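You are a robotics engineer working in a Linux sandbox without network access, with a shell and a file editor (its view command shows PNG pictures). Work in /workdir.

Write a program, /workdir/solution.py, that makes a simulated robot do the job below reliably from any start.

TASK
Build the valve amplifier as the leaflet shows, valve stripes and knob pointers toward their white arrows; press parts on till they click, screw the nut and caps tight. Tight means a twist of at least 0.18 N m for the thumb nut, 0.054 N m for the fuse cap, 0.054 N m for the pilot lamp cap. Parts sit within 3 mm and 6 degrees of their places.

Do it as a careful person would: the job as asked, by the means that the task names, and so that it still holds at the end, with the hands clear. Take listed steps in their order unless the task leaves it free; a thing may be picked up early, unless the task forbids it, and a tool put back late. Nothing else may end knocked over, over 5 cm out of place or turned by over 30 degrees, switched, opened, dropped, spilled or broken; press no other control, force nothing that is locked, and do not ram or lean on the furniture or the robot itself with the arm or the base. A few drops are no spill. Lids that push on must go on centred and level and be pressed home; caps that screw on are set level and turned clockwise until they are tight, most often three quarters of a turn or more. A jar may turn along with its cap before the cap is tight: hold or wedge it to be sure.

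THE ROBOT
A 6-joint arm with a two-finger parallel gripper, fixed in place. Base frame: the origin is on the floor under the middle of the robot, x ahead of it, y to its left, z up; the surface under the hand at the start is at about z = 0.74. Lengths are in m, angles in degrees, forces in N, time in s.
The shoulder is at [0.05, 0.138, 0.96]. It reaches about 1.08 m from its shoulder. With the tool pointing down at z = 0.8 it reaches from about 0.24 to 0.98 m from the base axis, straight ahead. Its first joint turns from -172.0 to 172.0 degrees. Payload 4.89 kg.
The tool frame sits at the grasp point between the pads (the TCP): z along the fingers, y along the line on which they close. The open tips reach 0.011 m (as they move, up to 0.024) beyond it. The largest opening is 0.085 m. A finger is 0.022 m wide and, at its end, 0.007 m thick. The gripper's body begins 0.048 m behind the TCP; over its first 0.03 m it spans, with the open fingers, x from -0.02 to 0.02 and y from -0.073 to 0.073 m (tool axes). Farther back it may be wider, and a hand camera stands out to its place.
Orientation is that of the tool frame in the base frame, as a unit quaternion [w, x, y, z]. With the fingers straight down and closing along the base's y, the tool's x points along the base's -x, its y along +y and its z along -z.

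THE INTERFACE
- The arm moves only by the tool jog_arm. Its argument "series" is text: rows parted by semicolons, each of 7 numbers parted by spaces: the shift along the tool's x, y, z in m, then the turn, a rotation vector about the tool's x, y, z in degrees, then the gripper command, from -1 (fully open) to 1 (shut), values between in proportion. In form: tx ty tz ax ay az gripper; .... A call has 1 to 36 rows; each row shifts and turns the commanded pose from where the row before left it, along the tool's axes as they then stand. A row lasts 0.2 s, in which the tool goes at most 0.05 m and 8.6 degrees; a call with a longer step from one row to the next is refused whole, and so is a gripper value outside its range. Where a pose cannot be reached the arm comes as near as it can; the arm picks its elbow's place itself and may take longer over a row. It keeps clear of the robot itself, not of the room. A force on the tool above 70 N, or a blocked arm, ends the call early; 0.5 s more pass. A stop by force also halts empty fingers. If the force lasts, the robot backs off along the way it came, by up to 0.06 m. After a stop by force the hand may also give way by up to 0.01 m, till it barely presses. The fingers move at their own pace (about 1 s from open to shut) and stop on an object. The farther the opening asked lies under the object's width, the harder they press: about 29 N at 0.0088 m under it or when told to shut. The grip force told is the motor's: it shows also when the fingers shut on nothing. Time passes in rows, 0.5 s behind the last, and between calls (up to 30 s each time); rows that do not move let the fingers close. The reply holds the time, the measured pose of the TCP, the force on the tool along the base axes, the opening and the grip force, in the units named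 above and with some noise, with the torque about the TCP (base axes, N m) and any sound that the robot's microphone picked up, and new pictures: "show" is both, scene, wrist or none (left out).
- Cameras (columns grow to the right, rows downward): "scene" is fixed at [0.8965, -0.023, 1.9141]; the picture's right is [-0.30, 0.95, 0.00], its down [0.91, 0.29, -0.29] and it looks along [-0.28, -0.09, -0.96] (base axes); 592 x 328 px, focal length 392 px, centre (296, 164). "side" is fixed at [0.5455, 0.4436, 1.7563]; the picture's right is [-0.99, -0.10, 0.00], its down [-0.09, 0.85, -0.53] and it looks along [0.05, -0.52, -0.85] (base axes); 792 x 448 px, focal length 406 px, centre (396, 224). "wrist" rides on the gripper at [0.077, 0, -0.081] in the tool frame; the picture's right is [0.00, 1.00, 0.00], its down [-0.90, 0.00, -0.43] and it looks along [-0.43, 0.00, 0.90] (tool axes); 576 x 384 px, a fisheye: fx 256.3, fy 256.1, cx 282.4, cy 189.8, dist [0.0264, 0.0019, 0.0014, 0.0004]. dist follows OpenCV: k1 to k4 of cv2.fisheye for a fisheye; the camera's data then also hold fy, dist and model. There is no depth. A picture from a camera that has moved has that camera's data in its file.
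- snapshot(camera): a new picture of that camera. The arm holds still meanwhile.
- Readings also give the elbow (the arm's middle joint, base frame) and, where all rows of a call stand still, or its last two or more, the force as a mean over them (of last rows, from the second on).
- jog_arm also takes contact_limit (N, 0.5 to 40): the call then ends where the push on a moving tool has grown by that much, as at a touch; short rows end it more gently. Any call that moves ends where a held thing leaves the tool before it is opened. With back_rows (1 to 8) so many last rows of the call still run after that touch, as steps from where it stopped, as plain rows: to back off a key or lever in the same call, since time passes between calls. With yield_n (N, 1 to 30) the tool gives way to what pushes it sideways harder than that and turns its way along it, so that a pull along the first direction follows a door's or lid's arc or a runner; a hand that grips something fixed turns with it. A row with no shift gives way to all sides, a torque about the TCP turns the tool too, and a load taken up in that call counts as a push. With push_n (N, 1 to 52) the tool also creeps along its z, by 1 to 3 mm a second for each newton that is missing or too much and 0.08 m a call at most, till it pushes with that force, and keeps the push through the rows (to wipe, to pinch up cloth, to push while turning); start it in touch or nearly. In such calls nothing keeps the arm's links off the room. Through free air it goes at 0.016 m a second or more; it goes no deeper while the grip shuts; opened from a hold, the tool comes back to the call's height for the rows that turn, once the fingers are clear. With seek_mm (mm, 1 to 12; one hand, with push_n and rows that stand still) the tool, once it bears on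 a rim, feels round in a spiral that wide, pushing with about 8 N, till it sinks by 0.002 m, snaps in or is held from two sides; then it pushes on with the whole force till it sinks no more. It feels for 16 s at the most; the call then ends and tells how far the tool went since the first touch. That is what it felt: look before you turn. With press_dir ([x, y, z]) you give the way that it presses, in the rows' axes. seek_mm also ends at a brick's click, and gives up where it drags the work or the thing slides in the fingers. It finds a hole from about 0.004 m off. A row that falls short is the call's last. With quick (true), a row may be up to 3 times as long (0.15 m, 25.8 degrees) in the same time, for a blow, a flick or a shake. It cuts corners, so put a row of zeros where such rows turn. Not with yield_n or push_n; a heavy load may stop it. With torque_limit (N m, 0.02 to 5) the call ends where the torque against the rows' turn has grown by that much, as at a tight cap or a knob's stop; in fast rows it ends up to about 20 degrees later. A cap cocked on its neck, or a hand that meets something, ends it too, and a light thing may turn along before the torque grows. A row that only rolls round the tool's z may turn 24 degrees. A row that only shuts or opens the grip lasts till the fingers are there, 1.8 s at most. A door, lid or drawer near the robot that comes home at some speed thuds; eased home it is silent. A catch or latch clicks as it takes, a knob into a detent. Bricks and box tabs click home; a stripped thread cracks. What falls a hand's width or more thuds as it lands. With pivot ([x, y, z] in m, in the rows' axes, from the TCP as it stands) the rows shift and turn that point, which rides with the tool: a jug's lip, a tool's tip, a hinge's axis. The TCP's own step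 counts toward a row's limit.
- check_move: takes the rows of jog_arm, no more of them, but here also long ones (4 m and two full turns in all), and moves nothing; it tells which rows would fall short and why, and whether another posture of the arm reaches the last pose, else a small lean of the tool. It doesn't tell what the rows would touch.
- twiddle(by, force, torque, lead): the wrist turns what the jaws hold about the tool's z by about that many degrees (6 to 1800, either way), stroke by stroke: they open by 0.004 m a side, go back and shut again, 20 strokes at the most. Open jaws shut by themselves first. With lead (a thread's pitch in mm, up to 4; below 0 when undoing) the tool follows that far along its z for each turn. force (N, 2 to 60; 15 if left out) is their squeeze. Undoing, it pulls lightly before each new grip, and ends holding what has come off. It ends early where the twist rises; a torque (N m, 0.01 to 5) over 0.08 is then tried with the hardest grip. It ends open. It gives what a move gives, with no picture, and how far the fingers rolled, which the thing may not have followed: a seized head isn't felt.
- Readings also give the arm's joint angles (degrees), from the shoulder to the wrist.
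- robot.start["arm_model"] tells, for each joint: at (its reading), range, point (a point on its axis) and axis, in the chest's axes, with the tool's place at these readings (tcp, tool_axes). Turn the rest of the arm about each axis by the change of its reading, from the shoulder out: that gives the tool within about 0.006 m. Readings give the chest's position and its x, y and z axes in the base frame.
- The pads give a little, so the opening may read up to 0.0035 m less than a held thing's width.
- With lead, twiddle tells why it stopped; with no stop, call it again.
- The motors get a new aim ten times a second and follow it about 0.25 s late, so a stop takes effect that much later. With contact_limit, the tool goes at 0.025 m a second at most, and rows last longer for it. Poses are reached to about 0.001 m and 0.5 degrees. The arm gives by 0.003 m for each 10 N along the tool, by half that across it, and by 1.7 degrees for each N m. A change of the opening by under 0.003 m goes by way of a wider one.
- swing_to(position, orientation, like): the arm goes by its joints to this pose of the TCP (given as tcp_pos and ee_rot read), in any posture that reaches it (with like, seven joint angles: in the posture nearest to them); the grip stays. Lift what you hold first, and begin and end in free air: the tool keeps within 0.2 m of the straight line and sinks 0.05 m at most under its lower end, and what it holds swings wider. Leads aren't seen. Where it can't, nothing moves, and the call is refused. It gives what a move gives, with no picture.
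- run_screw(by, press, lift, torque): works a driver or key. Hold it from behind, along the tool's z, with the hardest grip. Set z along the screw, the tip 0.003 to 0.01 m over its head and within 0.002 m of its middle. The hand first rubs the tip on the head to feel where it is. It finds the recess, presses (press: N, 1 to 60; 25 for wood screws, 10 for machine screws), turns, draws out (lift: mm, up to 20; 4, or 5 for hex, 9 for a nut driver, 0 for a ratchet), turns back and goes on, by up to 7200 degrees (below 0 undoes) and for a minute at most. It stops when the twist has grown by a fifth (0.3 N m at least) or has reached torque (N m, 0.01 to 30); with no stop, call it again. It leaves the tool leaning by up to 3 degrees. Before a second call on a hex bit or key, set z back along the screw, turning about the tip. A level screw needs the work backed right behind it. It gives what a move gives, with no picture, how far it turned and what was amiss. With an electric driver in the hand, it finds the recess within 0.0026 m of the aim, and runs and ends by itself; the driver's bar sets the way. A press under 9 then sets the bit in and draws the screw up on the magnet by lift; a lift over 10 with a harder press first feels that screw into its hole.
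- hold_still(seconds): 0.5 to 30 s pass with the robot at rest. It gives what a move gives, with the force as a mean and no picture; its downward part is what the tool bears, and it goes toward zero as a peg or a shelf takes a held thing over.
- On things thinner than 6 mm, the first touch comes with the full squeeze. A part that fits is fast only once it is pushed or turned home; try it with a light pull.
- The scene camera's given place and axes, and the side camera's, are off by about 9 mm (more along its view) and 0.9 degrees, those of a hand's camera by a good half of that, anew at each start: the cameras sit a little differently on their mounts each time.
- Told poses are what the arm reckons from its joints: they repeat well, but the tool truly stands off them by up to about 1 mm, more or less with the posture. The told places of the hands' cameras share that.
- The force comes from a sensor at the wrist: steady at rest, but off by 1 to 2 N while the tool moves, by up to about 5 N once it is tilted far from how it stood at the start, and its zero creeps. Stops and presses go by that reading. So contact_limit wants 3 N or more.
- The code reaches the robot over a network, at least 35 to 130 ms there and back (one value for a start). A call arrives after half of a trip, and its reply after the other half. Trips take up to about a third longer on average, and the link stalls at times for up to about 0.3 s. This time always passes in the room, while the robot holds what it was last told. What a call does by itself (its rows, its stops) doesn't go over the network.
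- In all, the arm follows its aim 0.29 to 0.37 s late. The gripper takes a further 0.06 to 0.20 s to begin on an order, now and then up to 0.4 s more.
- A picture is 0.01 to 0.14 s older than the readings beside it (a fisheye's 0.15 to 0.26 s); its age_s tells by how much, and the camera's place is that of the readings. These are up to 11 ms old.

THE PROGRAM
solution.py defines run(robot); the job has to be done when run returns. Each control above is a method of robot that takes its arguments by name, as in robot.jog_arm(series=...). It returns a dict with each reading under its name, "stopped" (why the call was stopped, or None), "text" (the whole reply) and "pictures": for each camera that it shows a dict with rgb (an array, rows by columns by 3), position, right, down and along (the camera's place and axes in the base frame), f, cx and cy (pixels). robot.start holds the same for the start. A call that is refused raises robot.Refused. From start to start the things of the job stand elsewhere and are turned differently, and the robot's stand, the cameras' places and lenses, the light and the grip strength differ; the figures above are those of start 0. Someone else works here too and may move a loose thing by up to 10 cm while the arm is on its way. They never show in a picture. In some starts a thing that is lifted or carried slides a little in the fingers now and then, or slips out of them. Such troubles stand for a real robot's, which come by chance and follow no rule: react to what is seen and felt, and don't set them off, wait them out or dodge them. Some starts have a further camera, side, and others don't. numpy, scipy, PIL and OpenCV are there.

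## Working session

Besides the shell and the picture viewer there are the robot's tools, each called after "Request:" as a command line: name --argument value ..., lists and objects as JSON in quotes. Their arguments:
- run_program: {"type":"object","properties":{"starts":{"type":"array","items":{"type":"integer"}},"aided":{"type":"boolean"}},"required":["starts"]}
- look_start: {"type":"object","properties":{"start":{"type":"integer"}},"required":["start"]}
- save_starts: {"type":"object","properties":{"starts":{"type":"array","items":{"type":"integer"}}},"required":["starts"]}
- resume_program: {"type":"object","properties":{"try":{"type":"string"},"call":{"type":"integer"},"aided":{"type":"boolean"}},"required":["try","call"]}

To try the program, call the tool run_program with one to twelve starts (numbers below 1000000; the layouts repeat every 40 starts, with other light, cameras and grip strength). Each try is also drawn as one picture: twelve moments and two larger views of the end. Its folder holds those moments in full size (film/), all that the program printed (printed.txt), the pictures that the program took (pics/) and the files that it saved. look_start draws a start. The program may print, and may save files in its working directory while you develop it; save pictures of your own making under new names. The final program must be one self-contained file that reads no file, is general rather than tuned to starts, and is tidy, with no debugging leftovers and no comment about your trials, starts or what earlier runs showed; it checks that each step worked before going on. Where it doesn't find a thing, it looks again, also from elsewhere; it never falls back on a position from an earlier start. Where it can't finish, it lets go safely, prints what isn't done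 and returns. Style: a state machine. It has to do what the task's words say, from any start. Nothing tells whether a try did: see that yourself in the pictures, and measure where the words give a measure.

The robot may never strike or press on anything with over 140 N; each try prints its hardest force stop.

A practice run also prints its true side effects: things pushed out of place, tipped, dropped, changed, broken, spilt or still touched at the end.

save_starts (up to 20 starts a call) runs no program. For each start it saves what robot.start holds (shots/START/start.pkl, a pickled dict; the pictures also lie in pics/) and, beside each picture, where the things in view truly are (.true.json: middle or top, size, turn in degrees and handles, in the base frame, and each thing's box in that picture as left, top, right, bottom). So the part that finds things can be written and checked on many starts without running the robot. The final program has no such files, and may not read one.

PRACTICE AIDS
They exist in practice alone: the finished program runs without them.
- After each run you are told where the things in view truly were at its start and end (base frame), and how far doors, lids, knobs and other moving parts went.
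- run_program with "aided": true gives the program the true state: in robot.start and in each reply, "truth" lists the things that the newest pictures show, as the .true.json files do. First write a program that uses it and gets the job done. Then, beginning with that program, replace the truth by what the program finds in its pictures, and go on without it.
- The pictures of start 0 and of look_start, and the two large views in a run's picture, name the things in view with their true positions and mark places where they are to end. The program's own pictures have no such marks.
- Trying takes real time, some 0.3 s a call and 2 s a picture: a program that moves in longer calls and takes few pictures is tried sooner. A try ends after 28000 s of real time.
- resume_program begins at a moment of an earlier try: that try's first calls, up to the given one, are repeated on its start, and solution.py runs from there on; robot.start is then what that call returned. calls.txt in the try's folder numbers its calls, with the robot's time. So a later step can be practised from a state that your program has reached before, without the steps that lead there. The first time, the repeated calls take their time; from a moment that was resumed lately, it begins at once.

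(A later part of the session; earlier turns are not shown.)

Request:
run_program --starts '[44,47,52]' --aided true

```text
start 44: the program ran to its end; ended at 583 s after 286 calls; force stops 0; side effects: none; picture: runs/039_start44/film.png
truly, at the start (base frame, m): amplifier chassis middle [0.57, -0.395, 0.793], turned -138.0 degrees; ring transformer middle [0.321, -0.255, 0.755], turned 88.0 degrees; clamping washer middle [0.688, -0.002, 0.773], turned -120.0 degrees; rectifier valve middle [0.72, 0.054, 0.802], turned -100.0 degrees; power valve middle [0.747, -0.036, 0.794], turned -135.0 degrees; power valve middle [0.779, 0.02, 0.794], turned -90.0 degrees; small valve middle [0.684, -0.147, 0.783], turned -145.0 degrees; small valve middle [0.625, -0.113, 0.783], turned -110.0 degrees; valve shield middle [0.356, -0.566, 0.772], turned 43.0 degrees; valve shield middle [0.231, -0.574, 0.772], turned 104.0 degrees; can capacitor middle [0.476, -0.612, 0.765], turned -104.0 degrees; can capacitor middle [0.265, -0.381, 0.765], turned 5.0 degrees; red knob middle [0.278, -0.463, 0.75], turned 59.0 degrees; cream knob middle [0.447, -0.73, 0.75], turned -85.0 degrees; cream knob middle [0.372, -0.796, 0.75], turned 4.0 degrees; black knob middle [0.427, -0.534, 0.75], turned -71.0 degrees
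truly, at the end (base frame, m): amplifier chassis middle [0.57, -0.395, 0.793], turned -138.0 degrees; ring transformer middle [0.321, -0.255, 0.755], turned 88.0 degrees; clamping washer middle [0.688, -0.002, 0.773], turned -120.0 degrees; fuse middle [0.656, -0.058, 0.768], turned -120.0 degrees; rectifier valve middle [0.64, -0.421, 0.84], turned -139.0 degrees; power valve middle [0.584, -0.47, 0.832], turned -138.0 degrees; power valve middle [0.779, 0.02, 0.794], turned -90.0 degrees; small valve middle [0.476, -0.475, 0.821], turned -137.0 degrees; small valve middle [0.527, -0.43, 0.821], turned -138.0 degrees; valve shield middle [0.356, -0.566, 0.772], turned 43.0 degrees; valve shield middle [0.231, -0.574, 0.772], turned 104.0 degrees; can capacitor middle [0.411, -0.591, 0.765], turned -105.0 degrees; can capacitor middle [0.265, -0.381, 0.765], turned 5.0 degrees; red knob middle [0.566, -0.307, 0.81], turned -139.0 degrees; cream knob middle [0.521, -0.347, 0.81], turned -139.0 degrees; cream knob middle [0.372, -0.796, 0.75], turned 4.0 degrees
left 0 [] 13regrip; 13withdraw; 14regrip; 14withdraw; 15regrip; 15withdraw; 16regrip; 16withdraw; 17regrip; 17withdraw; 18regrip; 18withdraw; 19regrip; 19withdraw

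start 47: the program ran to its end; ended at 581 s after 288 calls; force stops 0; side effects: none; picture: runs/039_start47/film.png
truly, at the start (base frame, m): amplifier chassis middle [0.547, -0.033, 0.793], turned -179.0 degrees; ring transformer middle [0.646, -0.293, 0.755], turned -73.0 degrees; clamping washer middle [0.463, 0.254, 0.773], turned -66.0 degrees; fuse middle [0.489, 0.196, 0.768], turned -66.0 degrees; rectifier valve middle [0.437, 0.313, 0.802], turned -46.0 degrees; power valve middle [0.525, 0.282, 0.794], turned -81.0 degrees; power valve middle [0.499, 0.34, 0.794], turned -36.0 degrees; small valve middle [0.577, 0.165, 0.783], turned -91.0 degrees; small valve middle [0.515, 0.137, 0.783], turned -56.0 degrees; valve shield middle [0.544, -0.183, 0.772], turned -95.0 degrees; valve shield middle [0.54, -0.439, 0.772], turned -127.0 degrees; can capacitor middle [0.38, -0.422, 0.765], turned -93.0 degrees; can capacitor middle [0.591, -0.515, 0.765], turned -153.0 degrees; red knob middle [0.475, -0.276, 0.75], turned 126.0 degrees; cream knob middle [0.552, -0.377, 0.75], turned 3.0 degrees; cream knob middle [0.628, -0.454, 0.75], turned -157.0 degrees
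truly, at the end (base frame, m): amplifier chassis middle [0.547, -0.033, 0.793], turned -179.0 degrees; ring transformer middle [0.646, -0.293, 0.755], turned -73.0 degrees; clamping washer middle [0.463, 0.254, 0.773], turned -66.0 degrees; fuse middle [0.489, 0.196, 0.768], turned -66.0 degrees; rectifier valve middle [0.583, -0.098, 0.84], turned -178.0 degrees; power valve middle [0.508, -0.1, 0.832], turned -179.0 degrees; power valve middle [0.499, 0.34, 0.794], turned -36.0 degrees; small valve middle [0.423, -0.034, 0.821], turned -178.0 degrees; small valve middle [0.491, -0.032, 0.821], turned -179.0 degrees; valve shield middle [0.544, -0.183, 0.772], turned -95.0 degrees; valve shield middle [0.54, -0.439, 0.772], turned -127.0 degrees; can capacitor middle [0.38, -0.422, 0.765], turned -93.0 degrees; can capacitor middle [0.591, -0.515, 0.765], turned -153.0 degrees; red knob middle [0.6, 0.036, 0.81], turned -180.0 degrees; cream knob middle [0.54, 0.035, 0.81], turned -179.0 degrees; cream knob middle [0.628, -0.454, 0.75], turned -157.0 degrees
left 0 [] 13regrip; 13withdraw; 14regrip; 14withdraw; 15regrip; 15withdraw; 16regrip; 16withdraw; 17regrip; 17withdraw; 18regrip; 18withdraw; 19regrip; 19withdraw

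start 52: the program ran to its end; ended at 594 s after 280 calls; force stops 0; side effects: none; picture: runs/039_start52/film.png
truly, at the start (base frame, m): amplifier chassis middle [0.568, -0.181, 0.793], turned 158.0 degrees; ring transformer middle [0.916, -0.452, 0.755], turned 151.0 degrees; clamping washer middle [0.673, 0.185, 0.773], turned -118.0 degrees; rectifier valve middle [0.703, 0.242, 0.802], turned -98.0 degrees; power valve middle [0.733, 0.153, 0.794], turned -133.0 degrees; power valve middle [0.763, 0.21, 0.794], turned -88.0 degrees; small valve middle [0.673, 0.04, 0.783], turned -143.0 degrees; small valve middle [0.613, 0.072, 0.783], turned -108.0 degrees; valve shield middle [0.766, -0.525, 0.772], turned -46.0 degrees; valve shield middle [0.704, -0.436, 0.772], turned 93.0 degrees; can capacitor middle [0.553, -0.576, 0.765], turned -156.0 degrees; can capacitor middle [0.588, -0.385, 0.765], turned -50.0 degrees; red knob middle [0.621, -0.623, 0.75], turned 3.0 degrees; cream knob middle [0.629, -0.518, 0.75], turned -110.0 degrees; cream knob middle [0.536, -0.655, 0.75], turned 123.0 degrees; black knob middle [0.649, -0.421, 0.75], turned 139.0 degrees
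truly, at the end (base frame, m): amplifier chassis middle [0.567, -0.181, 0.793], turned 158.0 degrees; ring transformer middle [0.916, -0.452, 0.755], turned 151.0 degrees; clamping washer middle [0.673, 0.185, 0.773], turned -118.0 degrees; fuse middle [0.643, 0.129, 0.768], turned -118.0 degrees; rectifier valve middle [0.576, -0.255, 0.84], turned 160.0 degrees; power valve middle [0.506, -0.227, 0.832], turned 158.0 degrees; power valve middle [0.763, 0.21, 0.794], turned -88.0 degrees; small valve middle [0.453, -0.133, 0.821], turned 159.0 degrees; small valve middle [0.516, -0.158, 0.821], turned 158.0 degrees; valve shield middle [0.766, -0.525, 0.772], turned -46.0 degrees; valve shield middle [0.704, -0.436, 0.772], turned 93.0 degrees; can capacitor middle [0.553, -0.576, 0.765], turned -156.0 degrees; can capacitor middle [0.588, -0.385, 0.765], turned -50.0 degrees; red knob middle [0.644, -0.138, 0.81], turned 158.0 degrees; cream knob middle [0.588, -0.116, 0.81], turned 159.0 degrees; cream knob middle [0.536, -0.655, 0.75], turned 123.0 degrees
left 0 [] 13regrip; 13withdraw; 14regrip; 14withdraw; 15regrip; 15withdraw; 16regrip; 16withdraw; 17regrip; 17withdraw; 18regrip; 18withdraw; 19regrip; 19withdraw
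```

```bash
cd /workdir && cp -r src dev/src_v7 && ls dev && cat build.sh && wc -l src/*.py && ls runs | tail -10
```

```text
bench.pkl
bench.py
bench_make.py
boot.py
c1.py
corner.py
e1.py
e2.py
e3.py
e4.py
e5.py
e6.py
ed.py
expbase.py
fallen.py
fixed.pkl
held.py
hollow.py
kslide.pkl
kslide.py
leaf.py
leaf0.pkl
leaf1.pkl
leafrect.py
leafsum.py
lib.py
light.py
mem.py
mk.py
mkslip.py
old.py
rect.py
seg.py
sheet.py
shield_rev.py
slides.py
spins.py
src_v2
src_v3
src_v4
src_v5
src_v6
src_v7
stat.py
stats.py
stock.py
stock2.py
t1.py
t10.py
t11.py
t12.py
t13.py
t14.py
t15.pkl
t15.py
t16.py
t17.py
t18.py
t19.py
t2.py
t3.py
t4.py
t5.py
t6.py
t7.py
t8.py
t9.py
t_kin.py
tr.sh
trace.py
tune.py
twin.pkl
twin.py
vc.py
vs.py
vslide.pkl
vslide.py
x1.py
xdrop.py
xskew.py
xslip.py
xwall.py
#!/bin/sh
cd /workdir; if [ "$1" = final ]; then cat src/*.py > solution.py; else cat src/*.py dev/trace.py > solution.py; fi; python3 -m py_compile solution.py
   107 src/a_base.py
   136 src/b_things.py
   134 src/c_view.py
   192 src/d_fit.py
   196 src/e_find.py
   103 src/k_kin.py
   305 src/l_world.py
    83 src/m_arm.py
   209 src/n_plan.py
   569 src/p_job.py
  2034 total
037_start72
038_start43
038_start46
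038_start50
038_start53
038_start55
038_start63
039_start44
039_start47
039_start52
```

```bash
cd /workdir && cat src/a_base.py src/b_things.py src/c_view.py
```

```text
"""Builds the valve amplifier: a state machine over the steps of the leaflet.

Every part is found in the pictures of the hand camera, gripped from above, measured
again in the fingers, and fitted under force control. Lengths are in metres and angles
in degrees, except where a table says millimetres.
"""
import copy
import itertools
from collections import Counter
from contextlib import suppress
from dataclasses import dataclass, field, replace
from functools import cached_property, lru_cache

import cv2
import numpy as np
from scipy import ndimage
from scipy.interpolate import RegularGridInterpolator
from scipy.optimize import least_squares
from scipy.spatial.transform import Rotation

MM = 0.001
UP = np.array([0.0, 0.0, 1.0])
TABLE = 0.74


# ---------------------------------------------------------------- geometry

def wrap(angle):
    return (angle + 180.0) % 360.0 - 180.0


def heading(vector):
    return float(np.degrees(np.arctan2(vector[1], vector[0])))


def along(angle):
    """Level unit vector (or vectors) with this heading."""
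    a = np.radians(angle)
    return np.stack([np.cos(a), np.sin(a), np.zeros_like(a)], -1)


def unit(vectors):
    return vectors / np.maximum(np.linalg.norm(vectors, axis=-1, keepdims=True), 1e-12)


def spacing(a, b):
    """Level distance between points."""
    return np.linalg.norm(np.asarray(a)[..., :2] - np.asarray(b)[..., :2], axis=-1)


def turn_z(angle):
    return np.array([along(angle), along(angle + 90.0), UP]).T


def ramp(value, zero, one):
    return np.clip((value - zero) / (one - zero), 0, 1)


def grid(*ranges):
    """All combinations of the values given, one to a row."""
    return np.stack(np.meshgrid(*ranges, indexing="ij"), -1).reshape(-1, len(ranges))


def steps(half, step):
    """Values from -half to half."""
    return np.arange(-round(half / step), round(half / step) + 1) * step


@dataclass(frozen=True)
class Pose:
    """A place, and turns about the vertical (yaw), then the turned x axis (roll), then the turned y axis (lean)."""
    at: np.ndarray
    yaw: float = 0.0
    lean: float = 0.0
    roll: float = 0.0

    @property
    def angles(self):
        return np.array([self.yaw, self.lean, self.roll])

    @cached_property
    def axes(self):
        return Rotation.from_euler("ZXY", [self.yaw, self.roll, self.lean], degrees=True).as_matrix()

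    @property
    def tool_axes(self):
        """The axes of a tool in this pose: it points down, its camera toward -x."""
        return self.axes * [-1, 1, -1]

    def to_world(self, points):
        return self.at + np.asarray(points) @ self.axes.T

    def to_local(self, points):
        return (np.asarray(points) - self.at) @ self.axes

    def shifted(self, shift):
        return replace(self, at=self.at + shift)

    def raised(self, height):
        return self.shifted(UP * height)

    def at_height(self, z):
        return self.raised(z - self.at[2])


class Trouble(Exception):
    """A step did not go as it should."""


# ---------------------------------------------------------------- the kit (millimetres)

@dataclass(frozen=True)
class Kind:
    """A sort of part. Its shape is a stack of convex pieces, each a list of (radius, height)."""
    name: str
    colour: str
    band: tuple           # a radius, and the heights between which it has that colour
    outline: tuple        # the pieces that show clearly from above
    width: float          # between the pads
    tips: float           # height of the finger tips above the foot, when gripped
    mark: str = ""        # what shows its direction: a pointer or a stripe
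    underside: tuple = ()  # the pieces that show once it has fallen over
    tilts: tuple = ()     # the leans at which it may then lie
    bulge: tuple = ()     # (radius, top) of what the outline leaves out
    square: bool = False  # it is as long as it is thick, so that only its knurls tell which way it lies

    @cached_property
    def hull(self):
        """Radii and tops, in metres, of upright cylinders that together hold the part."""
        return np.array([np.vstack(self.outline).max(0), *self.bulge]) * MM

    @property
    def radius(self):
        return self.hull[:, 0].max()

    @property
    def height(self):
        return self.hull[:, 1].max()

    def resting(self, point, yaw, lean):
        """The pose of a part that rests on a floor, its middle over this point of it."""
        radii, heights = np.vstack([*self.outline, *self.underside, (0, 0)]).T * MM
        axis = Pose(point, yaw, lean).axes[:, 2]
        lift = np.max(radii * np.hypot(*axis[:2]) - heights * axis[2])
        return Pose(point - self.height / 2 * axis * [1, 1, 0] + UP * lift, yaw, lean)


def rings(height, *radii):
    return tuple(((radius, height),) for radius in radii)


def drum(radius, foot, top, *circles):
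    """A cylinder, with its top face and the circles on that."""
    return ((radius, foot), (radius, top)), *rings(top, radius, *circles)


def dome(radius, foot, top):
    return tuple((radius * np.cos(a), foot + (top - foot) * np.sin(a)) for a in np.radians([0, 20, 40, 60, 80]))


def knob(colour):
    skirt, body = ((13.5, 0.5), (13.5, 3)), ((11, 3.7), (11, 19), (9.7, 20))
    return Kind(f"{colour} knob", colour, (9.4, 0.5, 19.5), (skirt, body, *rings(20, 9.7)), 21.5, 6,
                "pointer", rings(0.5, 13.5, 3), (95, 180))


def valve(name, colour, base, crown, width, tips, tilt, bulge=()):
    pins, plate = ((9.5, 2), (9.5, base[0])), ((8, base[1]), (8, crown[1]))
    return Kind(f"{name} valve", colour, (14.5, *base), (*drum(16, *base), dome(*crown)), width, tips,
                "stripe", (pins, *rings(base[0], 16), plate), (tilt,), bulge)


TRANSFORMER = Kind("transformer", "copper", (20, 2, 29), (((28.7, 4), (28.2, 28)), *rings(29.7, 3.3)), 58, 8,
                   underside=(((27, 0.5), (28.7, 4)), *rings(0, 3.3)), tilts=(90,))
WASHER = Kind("washer", "steel", (15, 2, 2), rings(2, 21, 2.8), 41.5, -4.5)
NUT = Kind("thumb nut", "brass", (8.2, 3.3, 14), drum(11.7, 3.3, 14, 2.7), 25, 3,
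           underside=(((7, 0), (7, 3.3)), *rings(0, 7, 2.7)), tilts=(90, 180), bulge=((12.5, 14),))
BULB = Kind("bulb", "brass", (3, 0, 13), (((5.2, 14), *dome(5.2, 24.5, 28.5)),), 10.5, 19,
            underside=(((4, 0), (4, 14)),), tilts=(87,))
FUSE = Kind("fuse", "steel", (2, 0, 32), drum(3, 10, 32), 6.4, 24, underside=(((3, 0), (3, 32)),), tilts=(90,))
LAMP_CAP = Kind("lamp cap", "red", (9, 10, 28), (*rings(10, 13), ((12, 10), *dome(12, 16, 28))), 26, 3,
                underside=(((13, 0), (13, 10)), *rings(0, 13, 10)), tilts=(95, 115, 132, 148, 180))
FUSE_CAP = Kind("fuse cap", "black", (7.4, 0.4, 20.5), drum(10.5, 0.4, 20.5), 21, 6,
                underside=rings(0.4, 10.5, 7.5), tilts=(90, 180), square=True)
RED_KNOB, CREAM_KNOB, BLACK_KNOB = map(knob, ("red", "cream", "black"))
CAPACITOR = Kind("capacitor", "blue", (10.5, 0.7, 50), (((15, 0.7), (15, 49)), *rings(50, 11.7)), 30, 30,
                 underside=rings(0.7, 15), tilts=(90, 180))
RECTIFIER = valve("rectifier", "bakelite", (13.5, 34), (14.1, 98, 108.5), 41, 65, 85, ((20.5, 90),))
POWER_VALVE = valve("power", "brown", (14, 34.5), (14.5, 82, 93.5), 29.5, 61, 92)
SMALL_VALVE = valve("small", "red", (14.6, 30.5), (14, 61, 71.5), 28, 43, 93)
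SHIELD = Kind("shield", "steel", (12, 0, 65), rings(65, 17.5, 7.8), 39.5, 40,
              underside=(((20, 0), (20, 63.5)), *rings(0, 20, 17)), tilts=(90, 180), bulge=((20, 65),))

LOOSE = (TRANSFORMER, NUT, LAMP_CAP, FUSE_CAP, RED_KNOB, CREAM_KNOB, BLACK_KNOB, CAPACITOR, SHIELD)
FIDDLY = (WASHER, BULB, FUSE)                             # too thin to be put down and picked up again
TWINS = ((LAMP_CAP, RED_KNOB), (FUSE_CAP, BLACK_KNOB))   # a cap and a knob that look alike
TWIN_CONTRAST = 0.22                                      # a pointer stands out more than this, a cap's top less
LEGIBLE = {"pointer": 0.11, "stripe": 0.22, "": 0.0}      # the least contrast at which a mark can be read

CHASSIS_HALF, CHASSIS_TOP = np.array([160, 100]) * MM, TABLE + 56 * MM
SOCKETS = [(-35, 66), (40, 66), (115, 66), (56, -2), (124, -2)]
SHAFTS = [(-55, -68), (5, -68), (65, -68), (125, -68)]
CUPS = [(-68, -4), (-8, -2)]
BOLT, LAMP_HOLDER, FUSE_HOLDER = (-115, 58), (-125, -70), (-130, -14)
ARROWS = np.array([(x, y - 25, 0) for x, y in SOCKETS] + [(x, y + 20, 0) for x, y in SHAFTS]) * MM

RACK_HALF, RACK_TOP = np.array([122, 60]) * MM, TABLE + 22 * MM
RACK_SLOTS = [(RECTIFIER, (-96, -34, -14.6)), (WASHER, (-32, -34, 10)), (FUSE, (32, -34, -10)),
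              (SMALL_VALVE, (96, -34, -14.6)), (POWER_VALVE, (-96, 34, -14.6)), (POWER_VALVE, (-32, 34, -14.6)),
              (BULB, (32, 34, -10)), (SMALL_VALVE, (96, 34, -14.6))]

LEAFLET_HALF, LEAFLET_DEPTH, LEAFLET_HEIGHT = 209 * MM, 150 * MM, 261 * MM


@dataclass(frozen=True)
class Step:
    """A step of the leaflet. Heights are those of the part's foot above the chassis's plate."""
    kind: Kind
    spot: tuple
    entry: float          # where the part first meets its fitting
    seat: float           # where it is home, or where its thread begins
    fastening: str = ""   # a click, a screw, or none
    facing: float = 0.0   # heading of its mark on the chassis
    pitch: float = 0.0
    travel: float = 0.0   # how far it screws down
    torque: float = 0.0   # what counts as tight, in N m


STEPS = [
    Step(TRANSFORMER, BOLT, 50, 1),
    Step(WASHER, BOLT, 50, 31),
    Step(NUT, BOLT, 50, 38, "screw", pitch=0.8, travel=5, torque=0.18),
    Step(BULB, LAMP_HOLDER, 13, 2, "click"),
    Step(FUSE, FUSE_HOLDER, 24, 2),
    Step(LAMP_CAP, LAMP_HOLDER, 30, 10, "screw", pitch=1.5, travel=3, torque=0.054),
    Step(FUSE_CAP, FUSE_HOLDER, 34, 19, "screw", pitch=1.5, travel=3, torque=0.054),
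    *(Step(kind, spot, 16, 4, "click", 90)
      for kind, spot in zip((RED_KNOB, CREAM_KNOB, CREAM_KNOB, BLACK_KNOB), SHAFTS)),
    *(Step(CAPACITOR, spot, 12, 0, "click") for spot in CUPS),
    *(Step(kind, spot, 4, -10.6, "click", -90)
      for kind, spot in zip((RECTIFIER, POWER_VALVE, POWER_VALVE, SMALL_VALVE, SMALL_VALVE), SOCKETS)),
    *(Step(SHIELD, spot, 62, 0.5, "click") for spot in SOCKETS[3:]),
]


# ---------------------------------------------------------------- pictures

def sample(image, pixels, smooth=cv2.INTER_LINEAR):
    """The image's values at any array of pixel places; zero outside."""
    flat = pixels.reshape(-1, 2).astype(np.float32)
    padded = np.resize(flat, (-(-len(flat) // 1024), 1024, 2))
    values = cv2.remap(image, padded, None, smooth)
    return values.reshape(padded.shape[0] * 1024, -1)[:len(flat)].reshape(pixels.shape[:-1] + image.shape[2:])


def blur(image, sigma):
    return cv2.GaussianBlur(image.astype(np.float32), (0, 0), sigma)


MAT_TINT = (-0.011, -0.086)   # in white light
TOE = 14                      # a pixel's value plus this is a power of the light that fell on it


@dataclass
class Camera:
    """What is learnt about the hand camera: the error of its mount, and the colour cast of its pictures."""
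    mount: np.ndarray = field(default_factory=lambda: np.zeros(6))
    cast: np.ndarray = field(default_factory=lambda: np.zeros(2))
    doubt: int = 14   # in pixels, how far things may show from where they are reckoned to


class View:
    """A picture of the hand camera, taken with the tool at `tool`."""

    def __init__(self, picture, camera, tool, opening):
        self.camera, self.tool, self.opening = camera, tool, opening
        self.rgb = picture["rgb"]
        self.focal = np.array([picture["f"], picture.get("fy", picture["f"])])
        self.centre = np.array([picture["cx"], picture["cy"]])
        self.dist = picture["dist"]
        self.told_at = np.array(picture["position"])
        self.told_axes = Rotation.from_matrix(np.array([picture[k] for k in ("right", "down", "along")]).T).as_matrix()

    @property
    def at(self):
        return self.told_at + self.told_axes @ self.camera.mount[:3]

    def project(self, points):
        axes = self.told_axes @ Rotation.from_rotvec(self.camera.mount[3:]).as_matrix()
        local = (points - self.at) @ axes
        radial = np.maximum(np.hypot(local[..., 0], local[..., 1]), 1e-9)
        angle = np.arctan2(radial, local[..., 2])
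        a2, k = angle * angle, [float(value) for value in self.dist]
        bent = angle * (1 + a2 * (k[0] + a2 * (k[1] + a2 * (k[2] + a2 * k[3]))))
        return self.centre + self.focal * local[..., :2] * (bent / radial)[..., None]

    def scale(self, point):
        """Pixels to the metre at this point."""
        return self.focal[0] / np.linalg.norm(point - self.at)

    @cached_property
    def clear(self):
        """One where neither the hand nor the rim of the lens is in the way."""
        rows, columns = np.indices(self.rgb.shape[:2])
        mask = (np.hypot(columns - self.centre[0], rows - self.centre[1]) < 0.47 * self.rgb.shape[1]).astype(np.uint8)
        for low, high in finger_boxes(self.opening) + [PALM_BOX]:
            corners = self.project(self.tool.to_world(grid(*np.c_[low, high])))
            hull = cv2.convexHull(corners.astype(np.int32))
            cv2.fillConvexPoly(mask, hull, 0)
            cv2.polylines(mask, [hull], True, 0, 2 * self.camera.doubt)
        return mask.astype(np.float32)

    def shows(self, points):
        return sample(self.clear, self.project(points)) > 0.99

    def tints(self):
        """Logarithms of red over green and of blue over green, both counted from the mat's, and of green."""
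        rgb = blur(self.rgb, 0.7)
        balanced = (rgb + TOE) * np.exp(-np.insert(self.camera.cast, 1, 0), dtype=np.float32) - TOE
        balanced = np.maximum(balanced, rgb[..., 1:2] * (rgb > 250))   # a channel at its limit is no darker than green
        red, green, blue = np.moveaxis(np.log(np.maximum(balanced, 0) + 8), 2, 0)
        return red - green - MAT_TINT[0], blue - green - MAT_TINT[1], green

    @cached_property
    def colours(self):
        """For each colour of the scene, how well each pixel fits it."""
        u, v, green = self.tints()
        mat = ramp(np.hypot(u, v), 0.045, 0.02)
        weight = mat * self.clear + 1e-3
        light = green - blur(green * weight, 12) / blur(weight, 12)
        neutral = ramp(np.hypot(u - 0.02, v - 0.05), 0.11, 0.07)
        white = neutral * ramp(green - np.average(green, weights=weight), 0.1, 0.35)
        colours = {
            "mat": mat,
            "teal": ramp(np.hypot(u + 0.17, v - 0.14), 0.11, 0.06),
            "wood": ramp(np.hypot(2 * (u - 0.31) * (self.rgb[..., 0] < 248), v + 0.53), 0.3, 0.18),
            "blue": ramp(v, 0.2, 0.4),
            "red": ramp(u, 0.15, 0.35) * ramp(v / np.maximum(u, 0.1), -0.45, -0.25),
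            "copper": ramp(u, 0.38, 0.48) * ramp(v, -0.15, -0.3),
            "brown": ramp(u, 0.13, 0.26) * ramp(np.abs(v / np.maximum(u, 0.1) + 0.6), 0.55, 0.35),
            "brass": ramp(v, -0.2, -0.35) * ramp(u / np.maximum(-v, 0.1), 0.65, 0.45),
            "cream": ramp(np.hypot(u - 0.07, v + 0.13), 0.11, 0.06),
            "dark": ramp(light, -0.25, -0.55),
            "bakelite": ramp(u, -0.1, -0.04) * ramp(light, -0.25, -0.55),
            "black": ramp(np.hypot(u - 0.02, v - 0.05), 0.16, 0.1) * ramp(light, -0.25, -0.55),
            "steel": neutral * ramp(0.5 * u + v + 0.06 * np.abs(light), 0.015, 0.045),
            "hollow": ramp(np.hypot(u, v), 0.2, 0.12) * ramp(blur(light, 5) - light, 0.03, 0.25),
            "print": ramp(blur(white * np.abs(light - blur(light, 2)), 5), 0.005, 0.02) * (1 - mat),
        }
        colours["gloss"] = np.maximum(colours["black"], colours["steel"])
        return {name: image.astype(np.float32) for name, image in colours.items()}

    @cached_property
    def edges(self):
        """The structure tensor, scaled so that faint edges count nearly as much as strong ones."""
        image = blur(self.rgb, 0.7)
        gx, gy = (cv2.Sobel(image, cv2.CV_32F, *order, scale=1 / 8) for order in ((1, 0), (0, 1)))
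        tensor = np.dstack([(gx * gx).sum(2), (gx * gy).sum(2), (gy * gy).sum(2)])
        strongest = blur(cv2.dilate(tensor[..., 0] + tensor[..., 2], np.ones((5, 5))), 1.0)
        return tensor / (strongest + 60)[..., None]

    def edge_strength(self, points, normals):
        """From 0 to 1: how much of an edge with these normals lies at the points."""
        xx, xy, yy = np.moveaxis(sample(self.edges, self.project(points), cv2.INTER_CUBIC), -1, 0)
        nx, ny = normals.T
        across = xx * nx * nx + 2 * xy * nx * ny + yy * ny * ny
        return np.sqrt(np.maximum(3 * across - 2 * (xx + yy), 0))


def balance(camera, view):
    """Sets the camera's cast so that the commonest tint on the table in front of the robot is the mat's."""
    polar = grid(np.arange(0.4, 0.85, 0.01), np.arange(-45.0, 25.0))
    points = along(polar[:, 1]) * polar[:, :1] + TABLE * UP
    for _ in range(3):
        tints = sample(np.dstack(view.tints()[:2]), view.project(points[view.shows(points)]))
        commonest = tints[::10][(np.linalg.norm(tints[::10, None] - tints, axis=2) < 0.02).sum(1).argmax()]
        camera.cast = camera.cast + np.median(tints[np.linalg.norm(tints - commonest, axis=1) < 0.04], axis=0)
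```

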